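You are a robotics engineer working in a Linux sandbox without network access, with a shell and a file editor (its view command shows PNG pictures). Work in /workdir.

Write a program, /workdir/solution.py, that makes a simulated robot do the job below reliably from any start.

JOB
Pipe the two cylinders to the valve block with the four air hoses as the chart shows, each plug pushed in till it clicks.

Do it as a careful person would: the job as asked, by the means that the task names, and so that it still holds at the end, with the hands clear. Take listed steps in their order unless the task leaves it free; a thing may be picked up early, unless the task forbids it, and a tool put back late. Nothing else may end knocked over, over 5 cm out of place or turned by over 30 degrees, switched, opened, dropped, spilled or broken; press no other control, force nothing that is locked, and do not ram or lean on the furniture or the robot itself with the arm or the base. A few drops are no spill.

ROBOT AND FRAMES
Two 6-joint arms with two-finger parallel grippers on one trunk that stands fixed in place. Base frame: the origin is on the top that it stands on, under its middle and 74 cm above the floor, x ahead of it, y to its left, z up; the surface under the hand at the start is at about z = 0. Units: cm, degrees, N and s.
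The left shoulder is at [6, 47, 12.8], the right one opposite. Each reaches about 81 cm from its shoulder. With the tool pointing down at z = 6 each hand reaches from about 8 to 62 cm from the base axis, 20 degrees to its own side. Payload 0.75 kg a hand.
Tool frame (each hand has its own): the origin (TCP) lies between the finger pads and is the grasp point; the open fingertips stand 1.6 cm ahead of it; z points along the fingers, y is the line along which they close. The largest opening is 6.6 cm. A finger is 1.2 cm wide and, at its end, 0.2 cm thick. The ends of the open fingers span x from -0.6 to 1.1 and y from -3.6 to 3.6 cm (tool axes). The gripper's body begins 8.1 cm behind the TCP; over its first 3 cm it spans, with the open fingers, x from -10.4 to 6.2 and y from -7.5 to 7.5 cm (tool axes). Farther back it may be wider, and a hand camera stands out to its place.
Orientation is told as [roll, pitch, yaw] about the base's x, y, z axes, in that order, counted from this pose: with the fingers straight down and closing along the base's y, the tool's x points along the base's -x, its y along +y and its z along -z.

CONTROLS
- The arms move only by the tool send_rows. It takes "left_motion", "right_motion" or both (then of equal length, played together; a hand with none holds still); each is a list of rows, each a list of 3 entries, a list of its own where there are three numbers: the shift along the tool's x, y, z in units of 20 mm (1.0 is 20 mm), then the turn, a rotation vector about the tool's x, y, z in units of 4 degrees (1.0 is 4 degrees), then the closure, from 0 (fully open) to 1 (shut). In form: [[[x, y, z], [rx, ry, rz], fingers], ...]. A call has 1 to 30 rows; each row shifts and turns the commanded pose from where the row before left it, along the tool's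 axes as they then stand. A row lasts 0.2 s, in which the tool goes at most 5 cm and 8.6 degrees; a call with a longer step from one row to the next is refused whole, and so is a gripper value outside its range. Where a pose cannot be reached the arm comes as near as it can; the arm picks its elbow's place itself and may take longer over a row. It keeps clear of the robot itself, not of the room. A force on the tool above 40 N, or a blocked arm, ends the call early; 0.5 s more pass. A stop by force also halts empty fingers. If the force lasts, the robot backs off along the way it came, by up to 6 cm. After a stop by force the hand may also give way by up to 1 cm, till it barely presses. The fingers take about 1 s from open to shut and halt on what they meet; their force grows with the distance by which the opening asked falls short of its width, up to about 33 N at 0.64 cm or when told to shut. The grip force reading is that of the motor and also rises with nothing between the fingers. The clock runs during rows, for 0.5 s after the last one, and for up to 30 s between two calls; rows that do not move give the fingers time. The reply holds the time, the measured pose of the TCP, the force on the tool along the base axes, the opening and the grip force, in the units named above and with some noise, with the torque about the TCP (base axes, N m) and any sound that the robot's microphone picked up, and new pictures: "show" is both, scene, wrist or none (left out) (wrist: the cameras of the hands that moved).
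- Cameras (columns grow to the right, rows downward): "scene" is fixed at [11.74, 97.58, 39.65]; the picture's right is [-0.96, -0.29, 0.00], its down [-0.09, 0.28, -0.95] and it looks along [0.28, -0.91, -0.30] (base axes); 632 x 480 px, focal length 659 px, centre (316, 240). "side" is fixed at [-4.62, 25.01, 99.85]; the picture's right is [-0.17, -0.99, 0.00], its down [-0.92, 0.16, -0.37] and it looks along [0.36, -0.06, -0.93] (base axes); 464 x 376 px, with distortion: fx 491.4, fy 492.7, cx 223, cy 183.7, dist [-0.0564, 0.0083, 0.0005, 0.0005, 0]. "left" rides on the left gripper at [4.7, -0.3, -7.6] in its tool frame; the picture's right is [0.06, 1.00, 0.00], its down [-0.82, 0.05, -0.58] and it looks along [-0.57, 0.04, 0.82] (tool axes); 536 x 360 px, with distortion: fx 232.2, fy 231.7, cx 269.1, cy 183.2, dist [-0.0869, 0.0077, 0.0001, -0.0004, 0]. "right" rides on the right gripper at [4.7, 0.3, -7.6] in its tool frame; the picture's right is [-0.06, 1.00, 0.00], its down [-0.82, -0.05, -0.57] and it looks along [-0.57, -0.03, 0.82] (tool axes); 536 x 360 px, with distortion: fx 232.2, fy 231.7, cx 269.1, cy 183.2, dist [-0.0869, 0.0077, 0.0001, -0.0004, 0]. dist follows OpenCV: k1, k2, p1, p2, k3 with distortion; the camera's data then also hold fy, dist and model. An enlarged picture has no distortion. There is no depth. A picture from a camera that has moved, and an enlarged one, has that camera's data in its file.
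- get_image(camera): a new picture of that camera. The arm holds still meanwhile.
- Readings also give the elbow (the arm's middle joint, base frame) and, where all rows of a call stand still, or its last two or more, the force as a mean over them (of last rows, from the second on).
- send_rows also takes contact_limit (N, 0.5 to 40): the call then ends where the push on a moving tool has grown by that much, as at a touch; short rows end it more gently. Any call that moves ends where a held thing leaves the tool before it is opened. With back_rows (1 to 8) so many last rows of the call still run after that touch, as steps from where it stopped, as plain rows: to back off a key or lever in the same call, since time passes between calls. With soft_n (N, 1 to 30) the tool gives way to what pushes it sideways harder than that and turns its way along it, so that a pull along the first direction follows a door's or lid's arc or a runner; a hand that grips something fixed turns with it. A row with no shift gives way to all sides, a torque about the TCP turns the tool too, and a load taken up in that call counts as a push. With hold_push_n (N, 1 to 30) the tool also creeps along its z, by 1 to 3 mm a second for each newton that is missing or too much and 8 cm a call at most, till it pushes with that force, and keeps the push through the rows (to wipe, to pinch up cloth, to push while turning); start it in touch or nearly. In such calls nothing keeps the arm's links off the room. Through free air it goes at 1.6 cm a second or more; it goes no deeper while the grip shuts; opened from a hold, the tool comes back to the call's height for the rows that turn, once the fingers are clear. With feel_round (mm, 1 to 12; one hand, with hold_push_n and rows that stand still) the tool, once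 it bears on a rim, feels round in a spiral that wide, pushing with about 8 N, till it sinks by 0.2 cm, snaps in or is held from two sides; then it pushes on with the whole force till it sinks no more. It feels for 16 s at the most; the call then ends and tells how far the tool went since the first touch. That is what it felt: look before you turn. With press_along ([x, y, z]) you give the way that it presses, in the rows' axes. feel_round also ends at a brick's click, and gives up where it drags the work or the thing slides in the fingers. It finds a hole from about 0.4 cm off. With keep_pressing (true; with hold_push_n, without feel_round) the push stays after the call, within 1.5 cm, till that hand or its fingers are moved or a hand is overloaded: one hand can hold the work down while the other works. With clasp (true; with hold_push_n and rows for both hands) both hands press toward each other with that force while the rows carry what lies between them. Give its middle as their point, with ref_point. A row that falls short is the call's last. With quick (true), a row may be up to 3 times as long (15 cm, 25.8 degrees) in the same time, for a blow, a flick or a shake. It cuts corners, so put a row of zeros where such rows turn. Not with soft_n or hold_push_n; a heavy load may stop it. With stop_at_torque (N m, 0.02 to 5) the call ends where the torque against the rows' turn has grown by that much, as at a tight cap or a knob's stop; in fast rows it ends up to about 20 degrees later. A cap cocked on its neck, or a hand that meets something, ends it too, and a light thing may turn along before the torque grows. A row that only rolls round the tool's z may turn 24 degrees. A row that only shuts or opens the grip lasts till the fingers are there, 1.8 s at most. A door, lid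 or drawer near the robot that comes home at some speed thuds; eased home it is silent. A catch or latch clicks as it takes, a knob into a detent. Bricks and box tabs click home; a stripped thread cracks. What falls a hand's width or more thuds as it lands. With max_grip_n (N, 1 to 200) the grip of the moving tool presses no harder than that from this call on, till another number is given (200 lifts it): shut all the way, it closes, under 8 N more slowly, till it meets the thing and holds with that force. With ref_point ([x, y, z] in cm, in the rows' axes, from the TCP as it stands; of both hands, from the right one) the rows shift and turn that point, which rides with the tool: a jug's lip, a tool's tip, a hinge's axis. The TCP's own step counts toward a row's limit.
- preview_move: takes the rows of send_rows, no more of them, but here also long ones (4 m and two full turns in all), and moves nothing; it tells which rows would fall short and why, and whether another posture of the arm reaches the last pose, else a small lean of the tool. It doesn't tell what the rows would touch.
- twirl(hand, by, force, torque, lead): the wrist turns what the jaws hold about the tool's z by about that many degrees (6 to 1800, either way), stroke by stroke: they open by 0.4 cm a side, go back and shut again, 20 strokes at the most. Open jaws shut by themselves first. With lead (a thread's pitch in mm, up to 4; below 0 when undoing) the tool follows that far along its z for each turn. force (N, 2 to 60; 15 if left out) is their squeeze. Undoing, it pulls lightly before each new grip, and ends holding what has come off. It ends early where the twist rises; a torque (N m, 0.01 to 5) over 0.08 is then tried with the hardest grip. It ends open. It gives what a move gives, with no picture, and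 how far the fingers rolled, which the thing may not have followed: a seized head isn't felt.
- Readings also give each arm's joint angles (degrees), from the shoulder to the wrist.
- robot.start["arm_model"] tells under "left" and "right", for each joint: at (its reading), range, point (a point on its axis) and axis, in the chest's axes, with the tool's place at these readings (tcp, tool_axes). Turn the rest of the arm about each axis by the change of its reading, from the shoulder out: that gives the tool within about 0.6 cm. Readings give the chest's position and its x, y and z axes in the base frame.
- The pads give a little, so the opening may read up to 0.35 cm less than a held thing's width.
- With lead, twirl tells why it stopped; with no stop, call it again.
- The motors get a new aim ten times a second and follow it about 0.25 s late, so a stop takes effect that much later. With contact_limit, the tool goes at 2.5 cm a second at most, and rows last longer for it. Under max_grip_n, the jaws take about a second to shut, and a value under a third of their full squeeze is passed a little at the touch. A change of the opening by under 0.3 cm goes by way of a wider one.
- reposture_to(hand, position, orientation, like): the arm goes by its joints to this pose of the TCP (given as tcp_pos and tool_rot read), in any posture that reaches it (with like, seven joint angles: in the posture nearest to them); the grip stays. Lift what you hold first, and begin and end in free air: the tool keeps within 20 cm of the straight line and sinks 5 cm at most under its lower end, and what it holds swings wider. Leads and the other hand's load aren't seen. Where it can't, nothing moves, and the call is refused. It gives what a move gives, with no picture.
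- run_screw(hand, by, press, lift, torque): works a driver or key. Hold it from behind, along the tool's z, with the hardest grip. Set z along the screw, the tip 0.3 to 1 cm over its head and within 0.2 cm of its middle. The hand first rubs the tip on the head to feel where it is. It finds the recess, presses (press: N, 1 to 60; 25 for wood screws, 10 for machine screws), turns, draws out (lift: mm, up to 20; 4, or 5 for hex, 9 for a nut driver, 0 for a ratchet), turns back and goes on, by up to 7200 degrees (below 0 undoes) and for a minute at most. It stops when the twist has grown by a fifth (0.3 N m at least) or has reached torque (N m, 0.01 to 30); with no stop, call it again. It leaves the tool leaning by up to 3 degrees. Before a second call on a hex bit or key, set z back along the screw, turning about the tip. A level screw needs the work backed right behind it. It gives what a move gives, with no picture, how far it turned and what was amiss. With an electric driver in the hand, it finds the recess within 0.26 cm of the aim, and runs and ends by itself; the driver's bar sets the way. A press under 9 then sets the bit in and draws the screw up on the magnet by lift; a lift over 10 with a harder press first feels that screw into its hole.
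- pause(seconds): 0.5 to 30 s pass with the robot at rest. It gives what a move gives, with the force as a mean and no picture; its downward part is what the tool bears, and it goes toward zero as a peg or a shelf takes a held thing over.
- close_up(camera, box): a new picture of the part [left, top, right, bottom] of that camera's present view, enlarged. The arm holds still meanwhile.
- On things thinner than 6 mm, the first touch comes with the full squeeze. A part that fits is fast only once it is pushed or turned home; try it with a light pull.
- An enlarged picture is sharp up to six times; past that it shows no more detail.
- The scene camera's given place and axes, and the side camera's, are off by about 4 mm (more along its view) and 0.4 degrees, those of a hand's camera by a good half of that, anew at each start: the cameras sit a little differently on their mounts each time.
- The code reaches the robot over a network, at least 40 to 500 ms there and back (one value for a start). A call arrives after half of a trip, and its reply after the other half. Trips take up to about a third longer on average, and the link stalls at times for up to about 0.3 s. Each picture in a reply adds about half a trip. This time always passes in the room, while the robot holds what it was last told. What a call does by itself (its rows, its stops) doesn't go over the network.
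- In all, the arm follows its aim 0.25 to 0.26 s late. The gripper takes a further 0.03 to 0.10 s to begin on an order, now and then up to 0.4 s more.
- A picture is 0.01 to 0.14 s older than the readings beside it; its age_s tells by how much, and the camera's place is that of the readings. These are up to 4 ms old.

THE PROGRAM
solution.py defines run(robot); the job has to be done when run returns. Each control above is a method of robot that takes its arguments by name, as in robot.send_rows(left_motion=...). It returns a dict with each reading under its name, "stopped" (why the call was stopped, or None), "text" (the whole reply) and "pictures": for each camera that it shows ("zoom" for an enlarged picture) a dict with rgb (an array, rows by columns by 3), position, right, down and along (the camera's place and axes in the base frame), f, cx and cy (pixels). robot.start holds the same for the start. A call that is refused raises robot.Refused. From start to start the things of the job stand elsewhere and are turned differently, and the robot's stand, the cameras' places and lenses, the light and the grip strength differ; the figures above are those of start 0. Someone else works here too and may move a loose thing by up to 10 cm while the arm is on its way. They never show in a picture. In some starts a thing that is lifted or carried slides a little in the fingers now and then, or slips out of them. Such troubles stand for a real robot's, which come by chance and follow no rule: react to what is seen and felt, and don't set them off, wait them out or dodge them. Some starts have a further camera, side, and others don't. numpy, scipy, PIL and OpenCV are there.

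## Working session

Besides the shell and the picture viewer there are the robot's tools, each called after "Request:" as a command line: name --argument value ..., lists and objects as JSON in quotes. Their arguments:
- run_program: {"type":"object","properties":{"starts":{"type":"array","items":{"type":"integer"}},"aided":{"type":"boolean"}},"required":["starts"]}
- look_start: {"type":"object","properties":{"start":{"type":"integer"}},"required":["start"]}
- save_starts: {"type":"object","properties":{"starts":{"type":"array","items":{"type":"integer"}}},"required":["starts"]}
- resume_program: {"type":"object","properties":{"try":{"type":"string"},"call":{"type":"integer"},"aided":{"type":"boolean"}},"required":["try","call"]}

Start 0 reads:
time: 0.0
left_tcp_pos: [38.06, 30.65, 22.91]
left_tool_rot: [0.4, 0.8, -0.1]
left_ft_force: [0.7, 0.0, 0.1]
left_wrist_torque: [-0.01, 0.01, 0.03]
left_gripper_width: 6.62
left_gripper_force: 0.1
left_joint angles: [27.0, 0.7, 0.0, 89.0, 0.0, 91.2, 26.9]
left_elbow: [11.98, 43.83, 42.67]
right_tcp_pos: [28.81, -2.28, 22.75]
right_tool_rot: [-0.9, 0.5, 0.2]
right_ft_force: [0.1, -0.7, 0.2]
right_wrist_torque: [-0.04, 0.0, 0.0]
right_gripper_width: 6.6
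right_gripper_force: 0.1
right_joint angles: [63.0, 34.1, 0.0, 39.7, 0.1, 107.3, 62.7]
right_elbow: [15.96, -27.66, 34.4]
chest position: [-0.01, -0.01, 12.8]
chest axes: [[1.0, 0.0004, 0.0], [-0.0004, 1.0, 0.0], [0.0, 0.0, 1.0]]
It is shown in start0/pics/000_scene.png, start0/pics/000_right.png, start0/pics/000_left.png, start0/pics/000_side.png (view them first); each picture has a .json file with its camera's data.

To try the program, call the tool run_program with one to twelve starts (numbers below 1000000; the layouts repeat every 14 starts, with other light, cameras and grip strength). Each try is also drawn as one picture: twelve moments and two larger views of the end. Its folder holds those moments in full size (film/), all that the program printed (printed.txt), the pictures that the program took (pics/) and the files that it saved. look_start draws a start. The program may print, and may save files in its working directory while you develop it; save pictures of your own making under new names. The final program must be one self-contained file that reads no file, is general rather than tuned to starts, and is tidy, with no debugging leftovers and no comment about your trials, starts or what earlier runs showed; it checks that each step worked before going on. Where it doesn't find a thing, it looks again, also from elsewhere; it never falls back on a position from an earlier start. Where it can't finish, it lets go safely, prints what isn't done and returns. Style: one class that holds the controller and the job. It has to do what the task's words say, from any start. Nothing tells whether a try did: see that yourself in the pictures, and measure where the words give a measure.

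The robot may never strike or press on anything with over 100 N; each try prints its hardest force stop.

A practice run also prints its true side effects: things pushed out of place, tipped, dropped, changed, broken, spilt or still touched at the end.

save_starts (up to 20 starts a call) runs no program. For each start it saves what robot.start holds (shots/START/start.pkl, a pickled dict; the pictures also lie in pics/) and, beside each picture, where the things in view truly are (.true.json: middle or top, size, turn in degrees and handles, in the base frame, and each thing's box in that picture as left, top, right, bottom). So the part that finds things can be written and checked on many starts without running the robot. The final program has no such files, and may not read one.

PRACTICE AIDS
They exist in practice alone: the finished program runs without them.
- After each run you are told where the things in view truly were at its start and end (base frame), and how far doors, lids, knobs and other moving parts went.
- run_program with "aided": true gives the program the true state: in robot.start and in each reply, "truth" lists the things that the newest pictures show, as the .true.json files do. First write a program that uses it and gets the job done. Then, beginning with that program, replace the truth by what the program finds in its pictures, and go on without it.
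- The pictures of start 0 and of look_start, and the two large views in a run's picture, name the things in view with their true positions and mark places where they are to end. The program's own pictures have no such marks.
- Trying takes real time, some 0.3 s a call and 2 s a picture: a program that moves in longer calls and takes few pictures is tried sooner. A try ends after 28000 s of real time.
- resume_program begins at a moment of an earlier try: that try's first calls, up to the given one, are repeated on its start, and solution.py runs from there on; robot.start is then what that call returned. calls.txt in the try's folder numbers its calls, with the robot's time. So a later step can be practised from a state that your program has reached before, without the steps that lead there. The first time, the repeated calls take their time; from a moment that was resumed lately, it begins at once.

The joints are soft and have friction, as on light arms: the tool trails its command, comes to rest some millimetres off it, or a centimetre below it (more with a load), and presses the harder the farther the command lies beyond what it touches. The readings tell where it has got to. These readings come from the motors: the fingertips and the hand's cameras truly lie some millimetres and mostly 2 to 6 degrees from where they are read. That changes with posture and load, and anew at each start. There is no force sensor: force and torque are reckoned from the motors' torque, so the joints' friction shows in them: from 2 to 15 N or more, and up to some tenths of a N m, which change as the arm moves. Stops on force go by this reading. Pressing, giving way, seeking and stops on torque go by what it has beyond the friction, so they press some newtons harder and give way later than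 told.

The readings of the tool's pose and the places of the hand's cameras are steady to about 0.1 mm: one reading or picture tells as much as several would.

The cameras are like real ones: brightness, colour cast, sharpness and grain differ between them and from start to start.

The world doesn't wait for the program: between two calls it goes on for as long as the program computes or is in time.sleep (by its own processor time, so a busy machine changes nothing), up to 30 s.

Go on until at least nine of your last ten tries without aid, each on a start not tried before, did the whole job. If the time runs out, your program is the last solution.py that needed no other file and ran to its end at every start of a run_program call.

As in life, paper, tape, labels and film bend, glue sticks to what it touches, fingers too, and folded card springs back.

```bash
cd /workdir; ls -laR . | head -60; cat start0/pics/*.json; nproc; free -g; python3 -V; pip list 2>/dev/null
```

```text
.:
total 16
drwxr-xr-x  4 agent agent 4096 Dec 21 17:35 .
drwxr-xr-x 22 root  root  4096 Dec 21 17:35 ..
drwxr-xr-x  2 agent agent 4096 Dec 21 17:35 pics
drwxr-xr-x  3 agent agent 4096 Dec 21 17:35 start0

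./pics:
total 8
drwxr-xr-x 2 agent agent 4096 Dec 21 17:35 .
drwxr-xr-x 4 agent agent 4096 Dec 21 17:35 ..

./start0:
total 12
drwxr-xr-x 3 agent agent 4096 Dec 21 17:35 .
drwxr-xr-x 4 agent agent 4096 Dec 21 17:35 ..
drwxr-xr-x 2 agent agent 4096 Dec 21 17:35 pics

./start0/pics:
total 1204
drwxr-xr-x 2 agent agent   4096 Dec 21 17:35 .
drwxr-xr-x 3 agent agent   4096 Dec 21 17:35 ..
-rw-r--r-- 1 agent agent    273 Jan  1  1970 000_left.json
-rw-r--r-- 1 agent agent 227854 Jan  1  1970 000_left.png
-rw-r--r-- 1 agent agent    273 Jan  1  1970 000_right.json
-rw-r--r-- 1 agent agent 258660 Jan  1  1970 000_right.png
-rw-r--r-- 1 agent agent    196 Jan  1  1970 000_scene.json
-rw-r--r-- 1 agent agent 468665 Jan  1  1970 000_scene.png
-rw-r--r-- 1 agent agent    273 Jan  1  1970 000_side.json
-rw-r--r-- 1 agent agent 242852 Jan  1  1970 000_side.png
{"position": [33.43, 30.32, 30.53], "right": [-0.0579, 0.9983, 0.0072], "down": [0.825, 0.0438, 0.5635], "along": [0.5622, 0.0386, -0.8261], "f": 232.2, "cx": 269.1, "cy": 183.2, "fy": 231.7, "dist": [-0.0869, 0.0077, 0.0001, -0.0004, 0], "model": "radial", "age_s": 0.024}{"position": [24.17, -1.96, 30.35], "right": [0.0566, 0.9982, -0.0169], "down": [0.8226, -0.037, 0.5675], "along": [0.5659, -0.046, -0.8232], "f": 232.2, "cx": 269.1, "cy": 183.2, "fy": 231.7, "dist": [-0.0869, 0.0077, 0.0001, -0.0004, 0], "model": "radial", "age_s": 0.05}{"position": [11.74, 97.58, 39.65], "right": [-0.9559, -0.2938, 0.0], "down": [-0.0873, 0.2841, -0.9548], "along": [0.2806, -0.9127, -0.2972], "f": 659.4, "cx": 316.0, "cy": 240.0, "age_s": 0.089}{"position": [-4.62, 25.01, 99.85], "right": [-0.1722, -0.9851, 0.0], "down": [-0.9168, 0.1603, -0.3657], "along": [0.3603, -0.063, -0.9307], "f": 491.4, "cx": 223.0, "cy": 183.7, "fy": 492.7, "dist":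 [-0.0564, 0.0083, 0.0005, 0.0005, 0], "model": "radial", "age_s": 0.064}2
               total        used        free      shared  buff/cache   available
Mem:               3           0           3           0           0           3
Swap:              0           0           0
Python 3.13.15
```

View /workdir/start0/pics/000_scene.png

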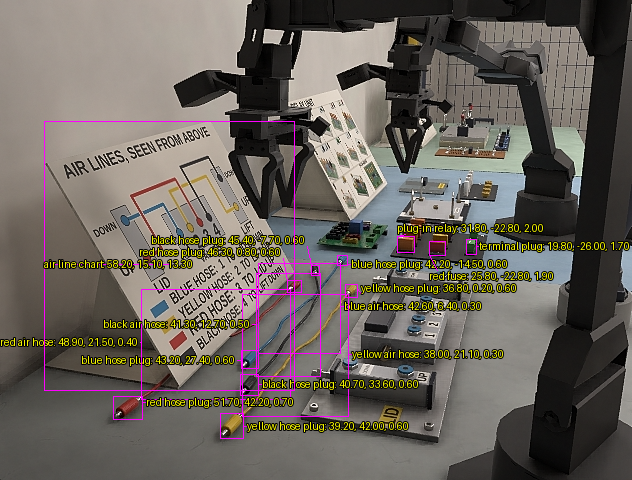

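View /workdir/start0/pics/000_right.png

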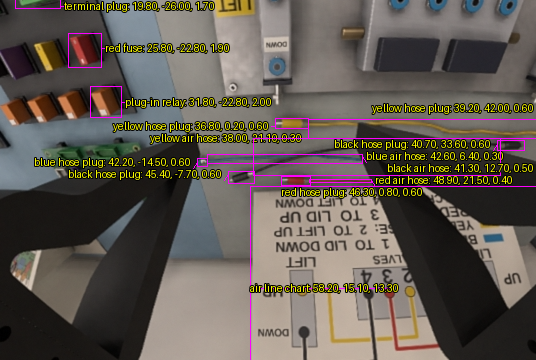

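View /workdir/start0/pics/000_left.png

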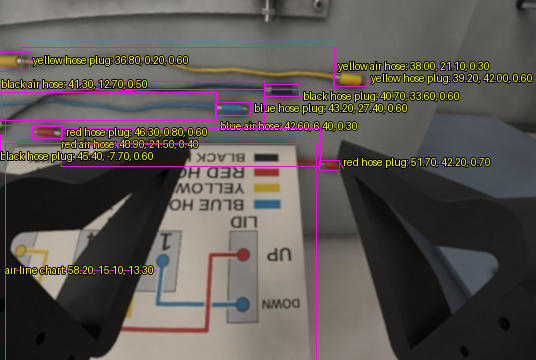

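View /workdir/start0/pics/000_side.png

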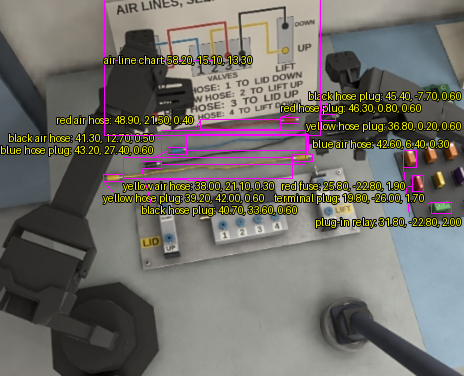

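Request:
save_starts --starts '[0,1,2,3,4,5,6,7,8,9,10,11,12,13,14,15,16,17,18,19]'

```text
shots/0: start.pkl, pics/000_scene.true.json, pics/000_right.true.json, pics/000_left.true.json, pics/000_side.true.json
shots/1: start.pkl, pics/000_scene.true.json, pics/000_right.true.json, pics/000_left.true.json, pics/000_side.true.json
shots/2: start.pkl, pics/000_scene.true.json, pics/000_right.true.json, pics/000_left.true.json, pics/000_side.true.json
shots/3: start.pkl, pics/000_scene.true.json, pics/000_right.true.json, pics/000_left.true.json, pics/000_side.true.json
shots/4: start.pkl, pics/000_scene.true.json, pics/000_right.true.json, pics/000_left.true.json, pics/000_side.true.json
shots/5: start.pkl, pics/000_scene.true.json, pics/000_right.true.json, pics/000_left.true.json, pics/000_side.true.json
shots/6: start.pkl, pics/000_scene.true.json, pics/000_right.true.json, pics/000_left.true.json, pics/000_side.true.json
shots/7: start.pkl, pics/000_scene.true.json, pics/000_right.true.json, pics/000_left.true.json, pics/000_side.true.json
shots/8: start.pkl, pics/000_scene.true.json, pics/000_right.true.json, pics/000_left.true.json, pics/000_side.true.json
shots/9: start.pkl, pics/000_scene.true.json, pics/000_right.true.json, pics/000_left.true.json, pics/000_side.true.json
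shots/10: start.pkl, pics/000_scene.true.json, pics/000_right.true.json, pics/000_left.true.json, pics/000_side.true.json
shots/11: start.pkl, pics/000_scene.true.json, pics/000_right.true.json, pics/000_left.true.json, pics/000_side.true.json
shots/12: start.pkl, pics/000_scene.true.json, pics/000_right.true.json, pics/000_left.true.json, pics/000_side.true.json
shots/13: start.pkl, pics/000_scene.true.json, pics/000_right.true.json, pics/000_left.true.json, pics/000_side.true.json
shots/14: start.pkl, pics/000_scene.true.json, pics/000_right.true.json, pics/000_left.true.json, pics/000_side.true.json
shots/15: start.pkl, pics/000_scene.true.json, pics/000_right.true.json, pics/000_left.true.json, pics/000_side.true.json
shots/16: start.pkl, pics/000_scene.true.json, pics/000_right.true.json, pics/000_left.true.json, pics/000_side.true.json
shots/17: start.pkl, pics/000_scene.true.json, pics/000_right.true.json, pics/000_left.true.json, pics/000_side.true.json
shots/18: start.pkl, pics/000_scene.true.json, pics/000_right.true.json, pics/000_left.true.json, pics/000_side.true.json
shots/19: start.pkl, pics/000_scene.true.json, pics/000_right.true.json, pics/000_left.true.json, pics/000_side.true.json
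```

```bash
cd /workdir; mkdir -p dev v; cat > dev/mont.py <<'E'
import sys,pickle,numpy as np,cv2
def load(s): return pickle.load(open(f'/workdir/shots/{s}/start.pkl','rb'))
def mont(ims,cols,path):
    h=max(i.shape[0] for i in ims); w=max(i.shape[1] for i in ims)
    rows=(len(ims)+cols-1)//cols
    M=np.zeros((rows*h,cols*w,3),np.uint8)
    for k,i in enumerate(ims):
        M[k//cols*h:k//cols*h+i.shape[0],k%cols*w:k%cols*w+i.shape[1]]=i
    cv2.imwrite(path,M[:,:,::-1])
E
cat > dev/a.py <<'E'
from mont import *
for cam in ['scene','side','left','right']:
    ims=[]
    for s in range(14):
        d=load(s)
        if cam in d['pictures']:
            im=d['pictures'][cam]['rgb'].copy(); cv2.putText(im,str(s),(5,25),0,1,(255,0,255),2); ims.append(im)
    print(cam,len(ims))
    mont(ims[:6],3,f'/workdir/v/{cam}_a.png');mont(ims[6:],3,f'/workdir/v/{cam}_b.png')
import json
for s in range(20):
    d=load(s)
    print(s,d['left_tcp_pos'],d['right_tcp_pos'],d['chest position'],d['pictures']['scene']['position'],d['pictures']['scene']['along'],d['pictures']['scene']['f'],d['pictures']['left']['f'],d['pictures']['left']['rgb'].shape, d['pictures'].get('side',{}).get('position'))
E
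cd dev; python3 a.py
```

```text
scene 14
side 14
left 14
right 14
0 [38.06, 30.65, 22.91] [28.81, -2.28, 22.75] [-0.01, -0.01, 12.8] [11.74 97.58 39.65] [ 0.2806 -0.9127 -0.2972] 659.4 232.2 (360, 536, 3) [-4.62 25.01 99.85]
1 [27.0, 35.59, 30.83] [39.53, -46.92, 20.34] [0.01, -0.01, 12.78] [-15.27  -4.28 110.21] [ 0.3791  0.0096 -0.9253] 584.0 232.2 (360, 536, 3) [-23.3  -59.54  84.95]
2 [42.64, 39.81, 25.43] [28.77, -2.06, 22.76] [-0.0, 0.01, 12.79] [  8.05 -68.24  32.69] [ 0.3107  0.9201 -0.2384] 659.4 232.2 (360, 536, 3) [ 44.99 -34.35  88.79]
3 [29.25, 29.99, 33.15] [28.76, -2.78, 22.77] [0.01, -0.01, 12.8] [ 39.35 -67.32  31.24] [-0.1544  0.9554 -0.2519] 659.4 232.2 (360, 536, 3) [ 6.41 82.28 71.79]
4 [30.45, 35.73, 27.63] [39.57, -46.97, 20.35] [-0.0, -0.01, 12.8] [ 33.85   8.   115.97] [-0.0712  0.1163 -0.9907] 541.6 232.2 (360, 536, 3) [-17.66 -62.79  79.29]
5 [39.22, 39.94, 27.37] [39.53, -46.95, 20.33] [-0.0, -0.0, 12.8] [-0.64 86.27 46.06] [ 0.3312 -0.8375 -0.4347] 659.4 232.2 (360, 536, 3) [-21.65 -58.99 125.04]
6 [39.03, 38.03, 26.39] [28.89, -0.1, 22.72] [-0.0, -0.0, 12.8] [  0.66  21.24 100.91] [ 0.23   -0.0159 -0.9731] 623.3 232.2 (360, 536, 3) [25.22 91.05 62.17]
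7 [37.51, 34.86, 22.99] [28.87, 0.08, 22.68] [0.0, 0.01, 12.81] [ 46.22  12.54 100.26] [-0.1405  0.0858 -0.9864] 553.3 232.2 (360, 536, 3) [12.01 94.74 43.28]
8 [32.88, 36.94, 29.88] [35.1, -4.22, 22.74] [-0.01, 0.01, 12.79] [  1.06  15.61 103.13] [ 0.2731  0.015  -0.9619] 659.4 232.2 (360, 536, 3) [-0.67 84.37 67.56]
9 [37.99, 38.47, 28.17] [39.53, -46.99, 20.33] [0.02, 0.01, 12.81] [  3.11  15.7  108.76] [ 0.2871 -0.1202 -0.9503] 590.6 232.2 (360, 536, 3) [-21.32 -54.88  77.39]
10 [35.7, 36.06, 23.03] [28.74, -2.28, 22.75] [-0.0, 0.02, 12.78] [ -8.81  42.02 129.82] [ 0.3691 -0.1742 -0.9129] 659.4 232.2 (360, 536, 3) [ -2.07 -23.43  88.94]
11 [31.34, 27.7, 28.71] [28.9, -1.16, 22.71] [-0.0, -0.01, 12.8] [ 5.24 96.75 37.13] [ 0.3511 -0.8961 -0.2716] 659.4 232.2 (360, 536, 3) [ 50.76 107.3   93.52]
12 [33.12, 42.08, 29.88] [39.51, -47.12, 20.35] [0.01, -0.01, 12.8] [ 36.03  -6.   112.58] [-0.1192  0.1506 -0.9814] 655.9 232.2 (360, 536, 3) [-12.67 -60.74  86.25]
13 [37.07, 31.41, 27.4] [28.69, -3.38, 26.97] [-0.02, 0.01, 12.81] [-7.96 16.15 95.83] [ 0.4012  0.0279 -0.9156] 659.4 232.2 (360, 536, 3) [-13.09 -38.29  65.55]
14 [28.36, 30.79, 31.93] [28.77, -2.68, 22.76] [-0.01, 0.0, 12.79] [-11.67 -14.85 131.65] [ 0.3542  0.2152 -0.9101] 659.4 232.2 (360, 536, 3) [  1.9  153.19  98.82]
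15 [35.42, 32.81, 30.55] [39.53, -46.95, 20.35] [0.01, -0.01, 12.8] [-11.48  22.01 108.31] [ 0.3718 -0.1711 -0.9124] 627.8 232.2 (360, 536, 3) [-24.77 -59.6   83.93]
16 [27.8, 21.87, 30.73] [28.72, -2.52, 22.8] [0.0, -0.03, 12.8] [ 58.41  13.8  100.37] [-0.3399  0.0034 -0.9405] 591.4 232.2 (360, 536, 3) [14.91 88.32 59.64]
17 [40.04, 34.65, 22.96] [28.87, -1.22, 22.79] [0.0, 0.0, 12.81] [  8.01  13.27 103.28] [ 0.1866  0.0518 -0.9811] 632.3 232.2 (360, 536, 3) [-43.05 -52.55  91.02]
18 [37.37, 35.55, 29.7] [28.72, -3.04, 26.54] [0.01, 0.0, 12.79] [ 2.14 96.67 33.64] [ 0.3254 -0.9177 -0.2281] 659.1 232.2 (360, 536, 3) [-60.13 -82.6  111.48]
19 [27.31, 31.65, 35.45] [39.52, -46.94, 20.32] [-0.01, 0.01, 12.8] [ -7.83  12.14 106.74] [ 0.3413 -0.1064 -0.9339] 616.3 232.2 (360, 536, 3) [-12.37 -47.07  92.51]
```

View /workdir/v/scene_a.png

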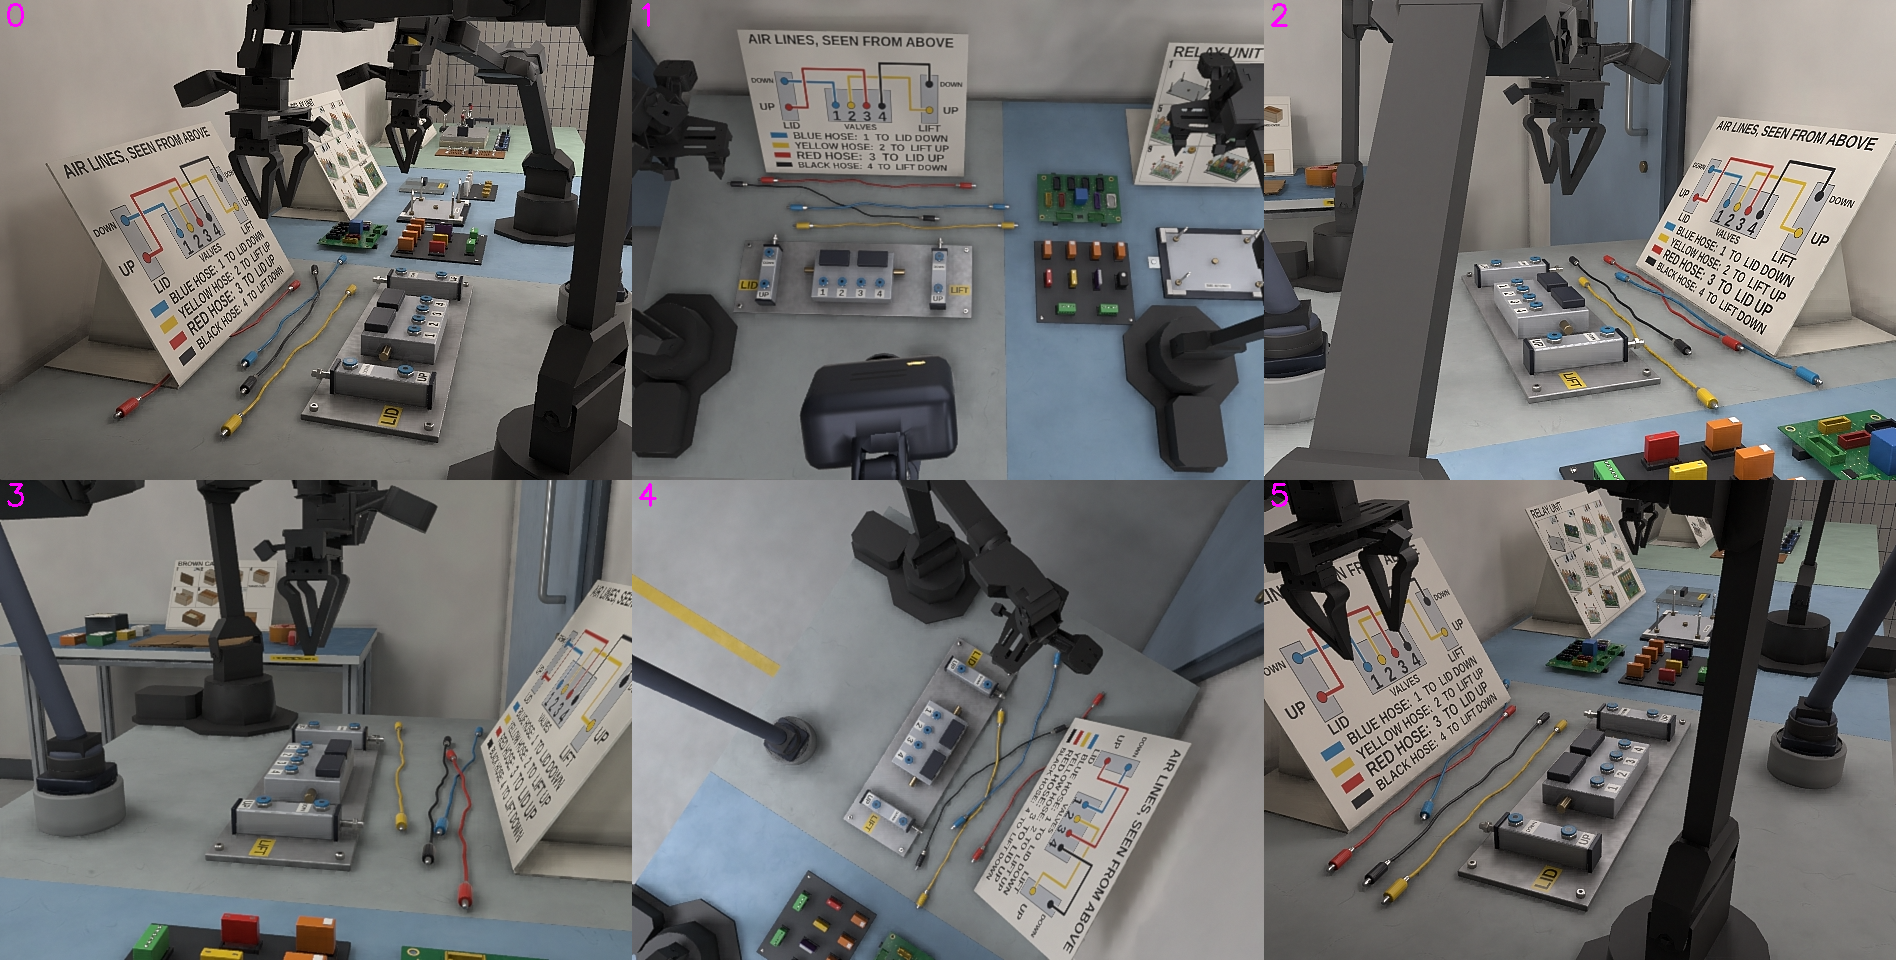

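View /workdir/v/side_a.png

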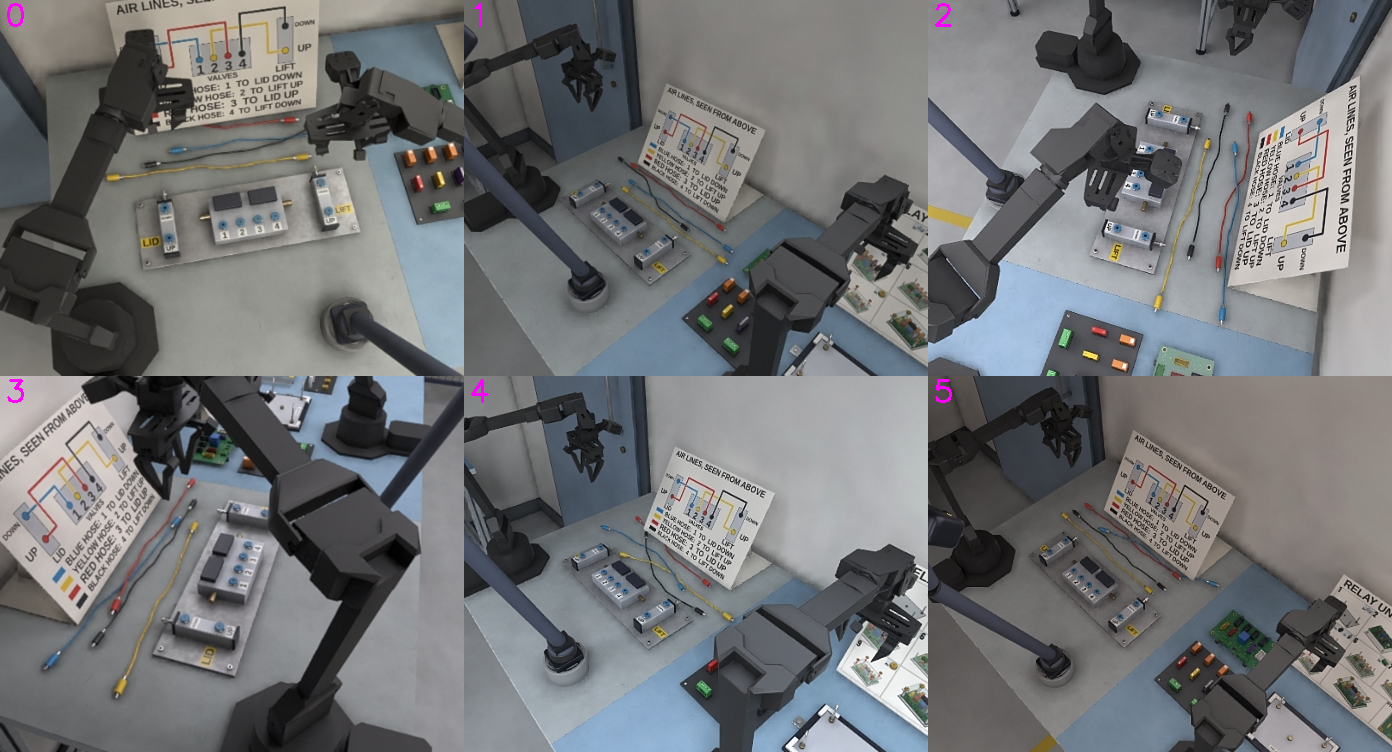

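View /workdir/v/scene_b.png

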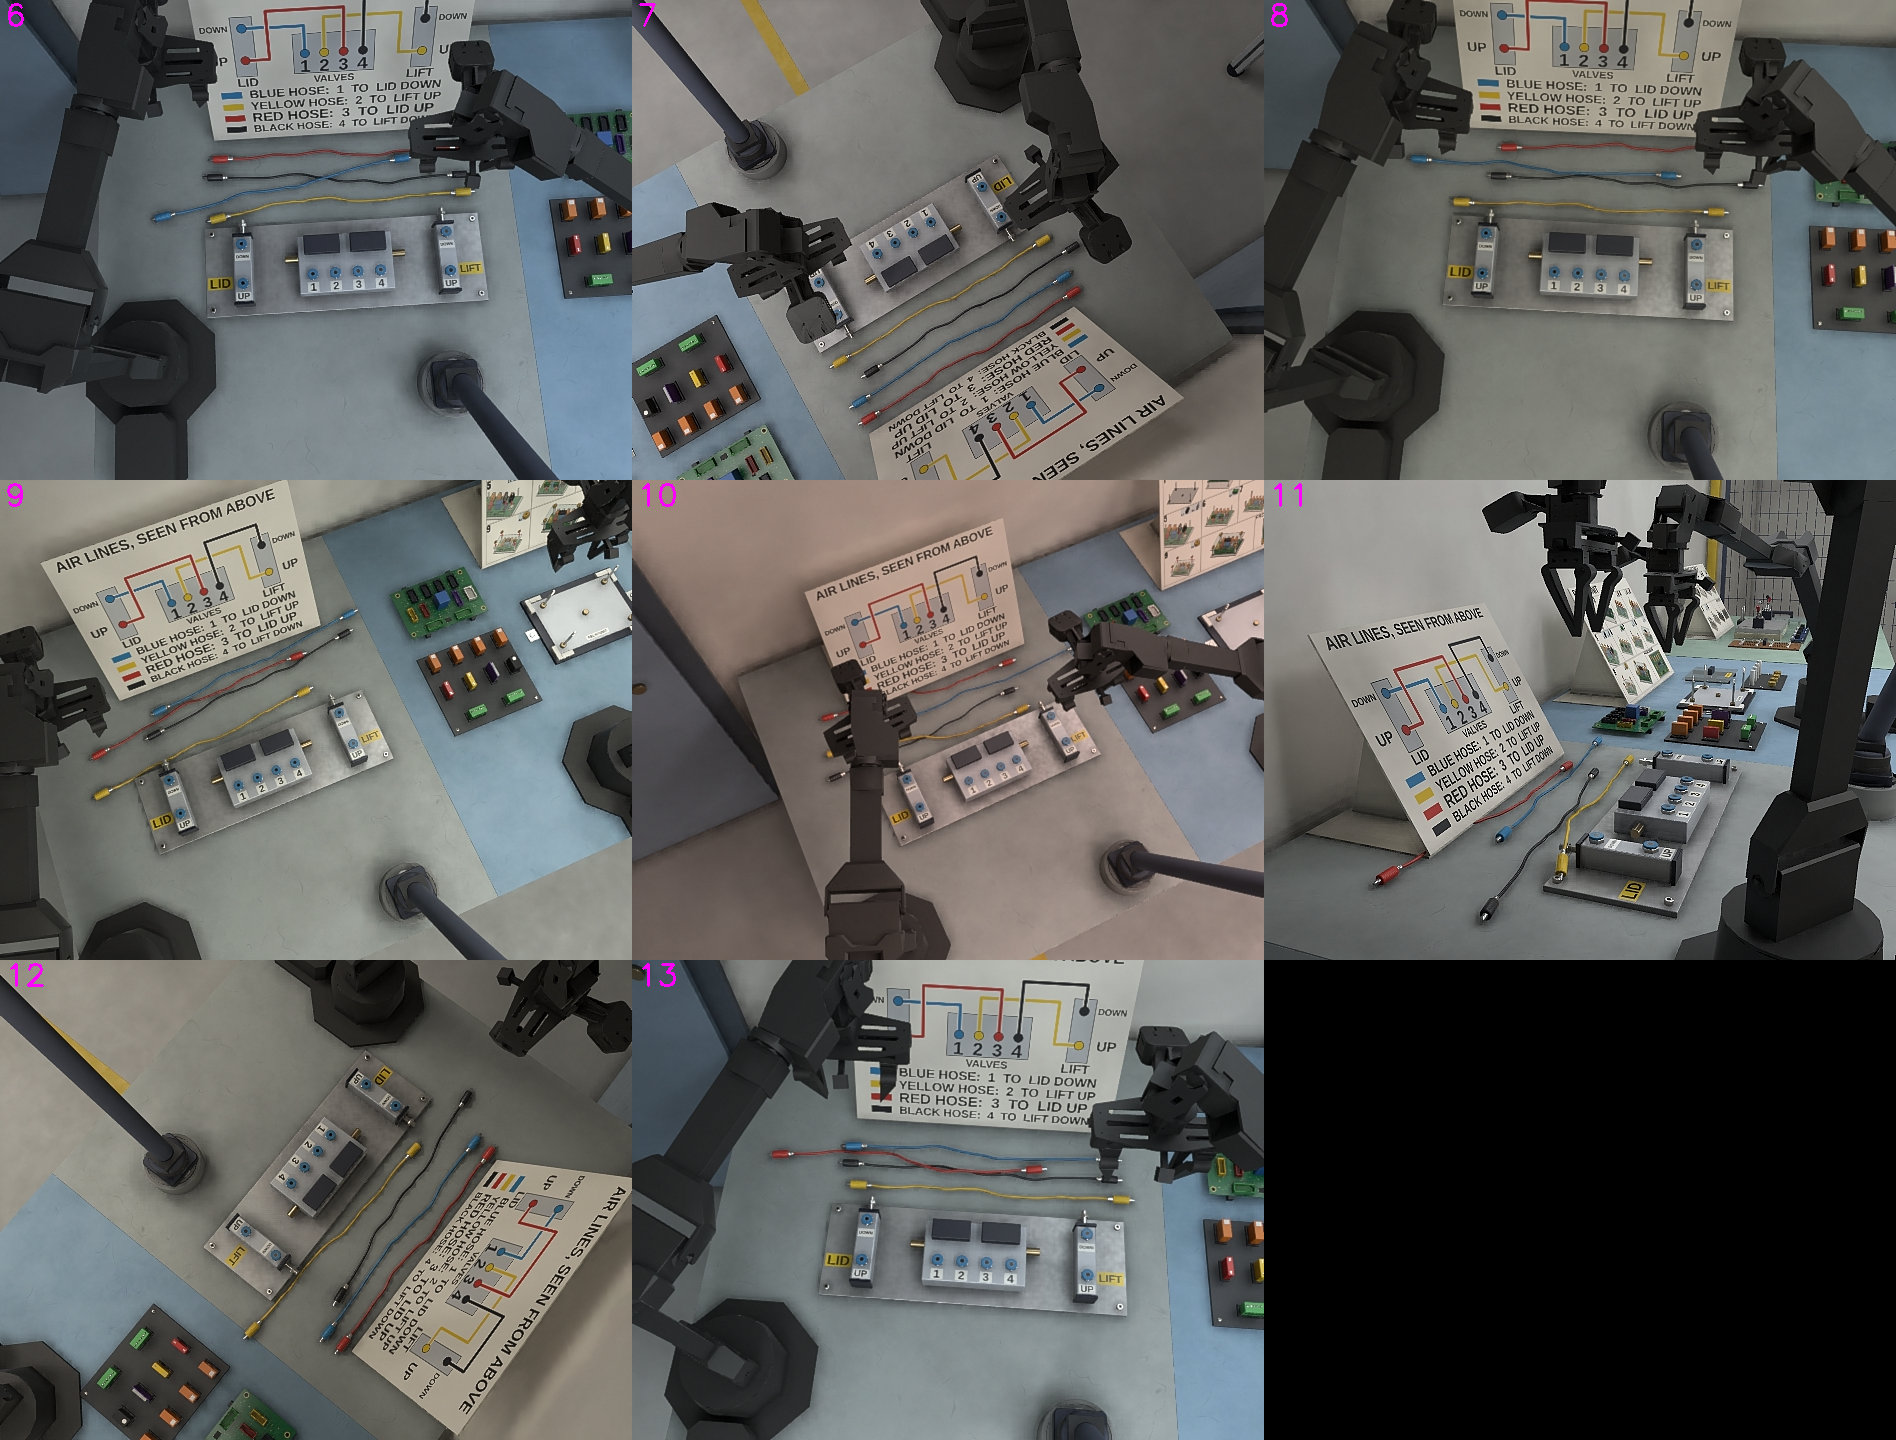

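View /workdir/v/left_a.png

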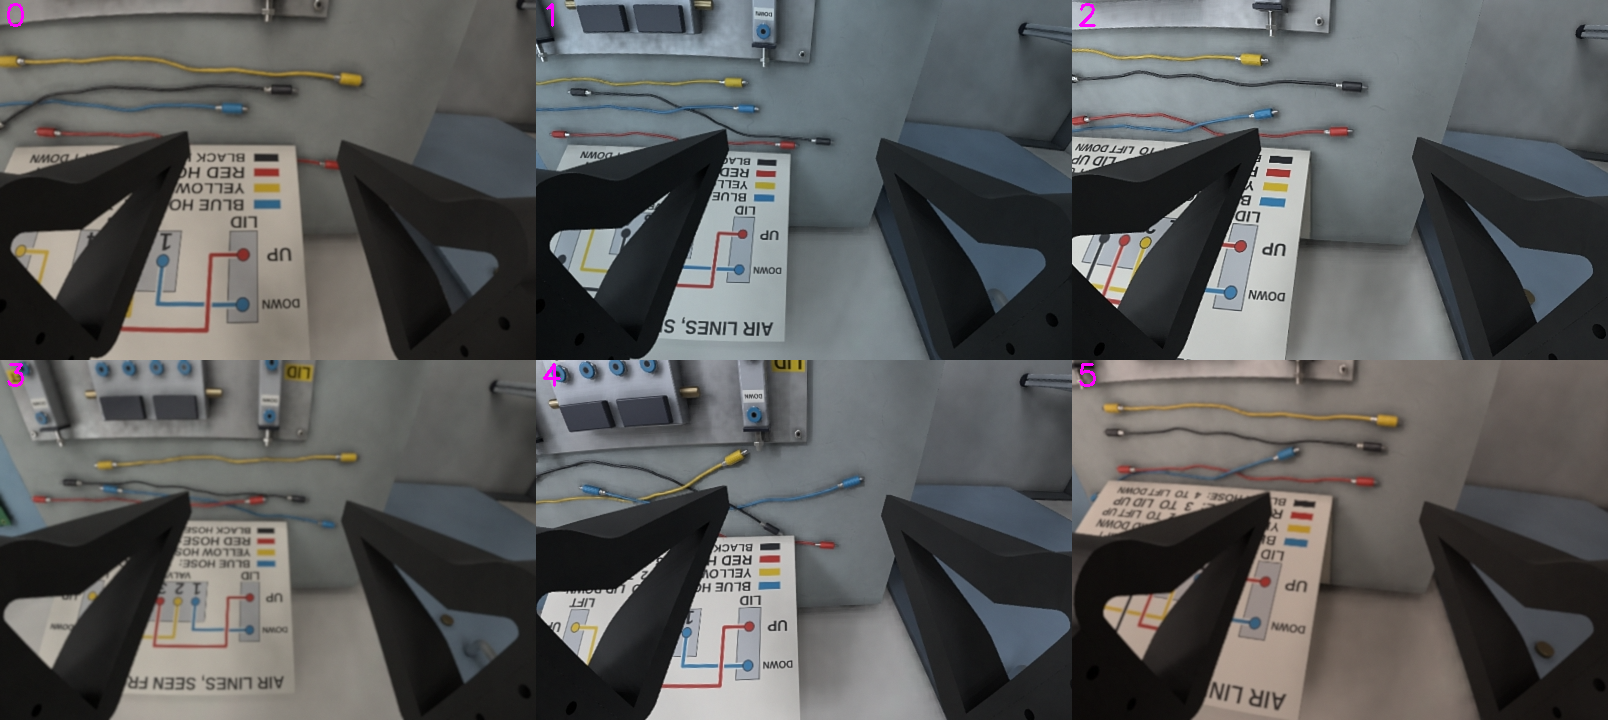

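```bash
cd /workdir; python3 - <<'E'
import json,glob
for s in range(20):
    T={}
    for f in glob.glob(f'shots/{s}/pics/*.true.json'):
        for t in json.load(open(f))['things']:
            T[(t['name'],tuple(t['centre']))]=t
    print('--',s, [ (k[1],T[k]['yaw']) for k in T if 'chart' in k[0]])
    if s<15:
      for c in ['blue','yellow','red','black']:
        print('   ',c,[(k[1],T[k]['yaw']) for k in sorted(T,key=lambda k:k[1][1]) if k[0]==c+' hose plug'],[T[k]['top_z'] for k in T if k[0]==c+' air hose'])
    if s in(1,8): print(sorted(set(k[0] for k in T)))
E
```

```text
-- 0 [((58.2, 15.1, 13.3), -90.0)]
    blue [((42.2, -14.5, 0.6), 0.0), ((43.2, 27.4, 0.6), 179.0)] [0.6]
    yellow [((36.8, 0.2, 0.6), 177.0), ((39.2, 42.0, 0.6), -4.0)] [0.6]
    red [((46.3, 0.8, 0.6), 175.0), ((51.7, 42.2, 0.7), -12.0)] [0.7]
    black [((45.4, -7.7, 0.6), 19.0), ((40.7, 33.6, 0.6), -180.0)] [1.0]
-- 1 []
    blue [((36.6, -13.5, 0.6), 180.0), ((35.4, 28.4, 0.6), 0.0)] [0.7]
    yellow [((32.4, -15.3, 0.6), -179.0), ((31.3, 26.7, 0.6), 2.0)] [0.6]
    red [((41.4, -6.5, 0.6), 180.0), ((41.7, 35.4, 0.6), 0.0)] [0.6]
    black [((33.6, 0.9, 0.7), 178.0), ((40.5, 41.7, 0.7), 179.0)] [0.7]
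['black air hose', 'black hose plug', 'blue air hose', 'blue hose plug', 'leaflet', 'main board', 'plug-in relay', 'red air hose', 'red hose plug', 'relay unit chassis', 'yellow air hose', 'yellow hose plug']
-- 2 []
    blue [((53.8, -12.1, 0.6), 7.0), ((48.3, 29.4, 0.6), -167.0)] [0.6]
    yellow [((40.4, -13.6, 0.6), 179.0), ((41.3, 28.4, 0.6), -1.0)] [0.6]
    red [((50.6, -1.4, 0.6), -171.0), ((50.1, 40.2, 0.6), 6.0)] [0.6]
    black [((44.2, -0.5, 0.7), 1.0), ((43.7, 41.4, 0.7), -179.0)] [0.7]
-- 3 []
    blue [((41.8, 3.2, 0.6), -9.0), ((48.9, 44.6, 0.6), 170.0)] [0.6]
    yellow [((37.3, 3.7, 0.6), -177.0), ((35.2, 45.6, 0.6), 3.0)] [0.6]
    red [((43.7, -11.9, 0.6), -4.0), ((43.8, 30.0, 0.7), -159.0)] [0.8]
    black [((40.4, -4.0, 0.7), -3.0), ((43.4, 37.8, 0.7), 175.0)] [0.7]
-- 4 []
    blue [((38.8, 4.2, 0.7), 168.0), ((38.7, 45.0, 0.7), 14.0)] [0.8]
    yellow [((40.5, -13.1, 0.6), -179.0), ((34.8, 27.7, 0.6), 25.0)] [0.6]
    red [((45.5, 0.6, 0.6), -5.0), ((50.6, 42.0, 0.7), 176.0)] [0.8]
    black [((36.0, -6.7, 0.6), 7.0), ((46.9, 32.2, 0.7), 147.0)] [0.7]
-- 5 []
    blue [((52.3, -11.0, 0.7), 14.0), ((42.5, 29.0, 0.6), -158.0)] [0.9]
    yellow [((36.5, 1.0, 0.6), 179.0), ((37.1, 43.0, 0.6), -1.0)] [0.6]
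    red [((46.4, -0.9, 0.6), -179.0), ((45.8, 41.0, 0.6), 2.0)] [0.6]
    black [((40.1, -0.5, 0.7), -1.0), ((40.6, 41.4, 0.7), 179.0)] [0.7]
-- 6 [((53.2, 15.0, 13.3), -90.0)]
    blue [((38.2, 3.8, 0.6), 6.0), ((30.4, 45.0, 0.6), -168.0)] [0.6]
    yellow [((31.5, -6.0, 0.6), -180.0), ((29.4, 35.8, 0.6), 12.0)] [0.6]
    red [((39.7, -6.9, 0.6), 180.0), ((40.0, 35.1, 0.6), 0.0)] [0.6]
    black [((34.7, -5.7, 0.6), -1.0), ((36.7, 36.1, 0.6), 178.0)] [0.6]
-- 7 []
    blue [((48.5, -6.0, 0.6), 0.0), ((48.5, 36.0, 0.6), -180.0)] [0.6]
    yellow [((40.8, -5.6, 0.6), 180.0), ((41.0, 36.4, 0.6), 0.0)] [0.6]
    red [((51.7, -6.0, 0.6), 180.0), ((51.7, 36.0, 0.6), 0.0)] [0.6]
    black [((45.1, -1.7, 0.7), 0.0), ((44.8, 40.3, 0.7), -180.0)] [0.7]
-- 8 []
    blue [((41.7, 2.6, 0.6), -1.0), ((42.3, 44.6, 0.6), 179.0)] [0.6]
    yellow [((35.7, -5.3, 0.6), -179.0), ((35.1, 36.7, 0.6), 1.0)] [0.6]
    red [((47.8, -12.1, 0.6), -177.0), ((45.2, 29.7, 0.6), 4.0)] [0.6]
    black [((40.7, -10.9, 0.7), 1.0), ((40.0, 31.0, 0.7), -179.0)] [0.7]
['black air hose', 'black hose plug', 'blue air hose', 'blue hose plug', 'plug-in relay', 'red air hose', 'red fuse', 'red hose plug', 'yellow air hose', 'yellow fuse', 'yellow hose plug']
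-- 9 []
    blue [((53.6, -12.1, 0.6), 6.0), ((48.7, 29.5, 0.6), -173.0)] [0.6]
    yellow [((41.6, 2.6, 0.6), -174.0), ((37.3, 44.3, 0.6), 6.0)] [0.6]
    red [((49.1, 1.0, 0.6), -1.0), ((44.8, 42.7, 0.6), -171.0)] [0.6]
    black [((49.9, -9.6, 0.7), 8.0), ((44.4, 32.0, 0.7), -173.0)] [0.7]
-- 10 []
    blue [((47.9, -16.2, 0.6), 0.0), ((47.9, 25.8, 0.6), 179.0)] [0.6]
    yellow [((39.3, 2.1, 0.6), -178.0), ((47.0, 43.0, 0.6), -11.0)] [0.6]
    red [((50.8, -0.2, 0.7), -4.0), ((55.3, 41.1, 0.7), 176.0)] [0.8]
    black [((44.3, 2.7, 0.6), -4.0), ((41.9, 44.5, 0.6), 180.0)] [0.6]
-- 11 []
    blue [((45.4, -14.2, 0.6), 3.0), ((43.0, 27.7, 0.6), -177.0)] [0.6]
    yellow [((36.7, -5.9, 0.6), 0.0), ((31.8, 35.0, 1.9), -104.0)] [3.5]
    red [((45.5, 0.7, 0.7), 173.0), ((50.2, 42.2, 0.7), -16.0)] [0.7]
    black [((40.0, 2.3, 0.6), 5.0), ((36.0, 44.1, 0.6), -171.0)] [0.6]
-- 12 []
    blue [((38.5, -6.0, 0.6), 0.0), ((38.5, 36.0, 0.6), 180.0)] [0.6]
    yellow [((28.3, -13.6, 0.6), 176.0), ((30.9, 28.3, 0.6), -4.0)] [0.6]
    red [((41.7, -6.0, 0.6), 180.0), ((41.7, 36.0, 0.6), 0.0)] [0.6]
    black [((36.4, 0.1, 0.7), 5.0), ((32.5, 41.9, 0.7), -175.0)] [0.7]
-- 13 [((58.2, 15.0, 13.3), -90.0)]
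    blue [((43.5, -6.0, 0.6), 1.0), ((43.2, 35.9, 0.6), -175.0)] [0.6]
    yellow [((36.6, -7.7, 0.6), -180.0), ((36.3, 34.2, 0.6), 0.0)] [0.6]
    red [((41.0, 6.2, 0.6), 7.0), ((40.8, 47.7, 0.6), -172.0)] [0.7]
    black [((40.0, -6.0, 0.7), 1.0), ((40.0, 36.0, 0.7), -180.0)] [0.7]
-- 14 []
    blue [((42.2, -14.5, 0.6), 0.0), ((43.2, 27.4, 0.6), 179.0)] [0.6]
    yellow [((36.8, 0.2, 0.6), 177.0), ((39.2, 42.0, 0.6), -4.0)] [0.6]
    red [((46.3, 0.8, 0.6), 175.0), ((51.7, 42.2, 0.7), -12.0)] [0.7]
    black [((45.4, -7.7, 0.6), 19.0), ((40.7, 33.6, 0.6), -180.0)] [1.0]
-- 15 []
-- 16 []
-- 17 [((58.2, 15.0, 13.3), -90.0)]
-- 18 []
-- 19 []
```

```bash
cd /workdir; cat > solution.py <<'E'
import numpy as np, pickle, os, sys, time
from scipy.spatial.transform import Rotation as Rot
R0=np.diag([-1.,1,-1])
def rmat(rpy): return Rot.from_euler('xyz',rpy,degrees=True).as_matrix()@R0
LOG=[]
def run(robot):
    print(os.getcwd(), os.listdir('.'), os.path.exists('/workdir/dev'), os.cpu_count())
    print([a for a in dir(robot) if not a.startswith('_')])
    r=robot.start
    cmd={h:[np.array(r[h+'_tcp_pos']),rmat(r[h+'_tool_rot'])] for h in('left','right')}
    def move(h,p,R,g=0,**k):
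        p0,Ra=cmd[h]; p=np.array(p,float)
        rv=Rot.from_matrix(Ra.T@R).as_rotvec()
        n=int(max(1,np.ceil(np.linalg.norm(p-p0)/3),np.ceil(np.degrees(np.linalg.norm(rv))/6)))
        rows=[];Rc=Ra
        for i in range(n):
            rows.append([list(Rc.T@(p-p0)/n/2),list(np.degrees(rv)/n/4),g]);Rc=Rc@Rot.from_rotvec(rv/n).as_matrix()
        o=robot.send_rows(**{h+'_motion':rows},**k)
        cmd[h]=[p,R]
        print('cmd',p,Rot.from_matrix(R@R0).as_euler('xyz',degrees=True).round(1),'->',o[h+'_tcp_pos'],o[h+'_tool_rot'],o[h+'_ft_force'],o['time'],o['stopped'])
        LOG.append(o)
        return o
    o=move('right',[30,-25,25],rmat([0,0,0]))
    print(o['text']); print(o.keys())
    o=move('left',[28,15,22],rmat([0,20,0]),show='both')
    print(o['text'])
    for i in range(3): move('left',[28,15,22],rmat([0,20,0]))
    for i in range(4): move('left',[28,15+.2*(i+1),22],rmat([0,20,0]))
    for i in range(4): move('left',[28,15.8,22+.2*(i+1)],rmat([0,20,0]))
    o=robot.close_up(camera='left',box=[150,40,390,200]);LOG.append(o);print(o['text']); print({k:v if k!='rgb' else v.shape for k,v in o['pictures']['zoom'].items()})
    o=move('left',[26,15,11],rmat([0,20,0]),show='wrist')
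    o=robot.close_up(camera='left',box=[220,120,320,200]);LOG.append(o);print({k:v if k!='rgb' else v.shape for k,v in o['pictures']['zoom'].items()})
    o=move('left',[38,35,16],rmat([0,0,0]))
    o=move('left',[40,40,6],rmat([0,0,0]),show='wrist')
    o=robot.close_up(camera='left',box=[200,60,380,180]);LOG.append(o)
    o=robot.close_up(camera='scene',box=[210,340,310,440]);LOG.append(o)
    o=robot.close_up(camera='scene',box=[300,290,460,420]);LOG.append(o)
    o=robot.close_up(camera='scene',box=[170,150,340,400]);LOG.append(o)
    print(robot.preview_move(left_motion=[[[-10,0,0],[0,0,0],0]])['text'])
    o=move('left',[38,35,20],rmat([0,0,0]))
    pickle.dump(LOG,open('log.pkl','wb'))
E
```

```text
(no output)
```

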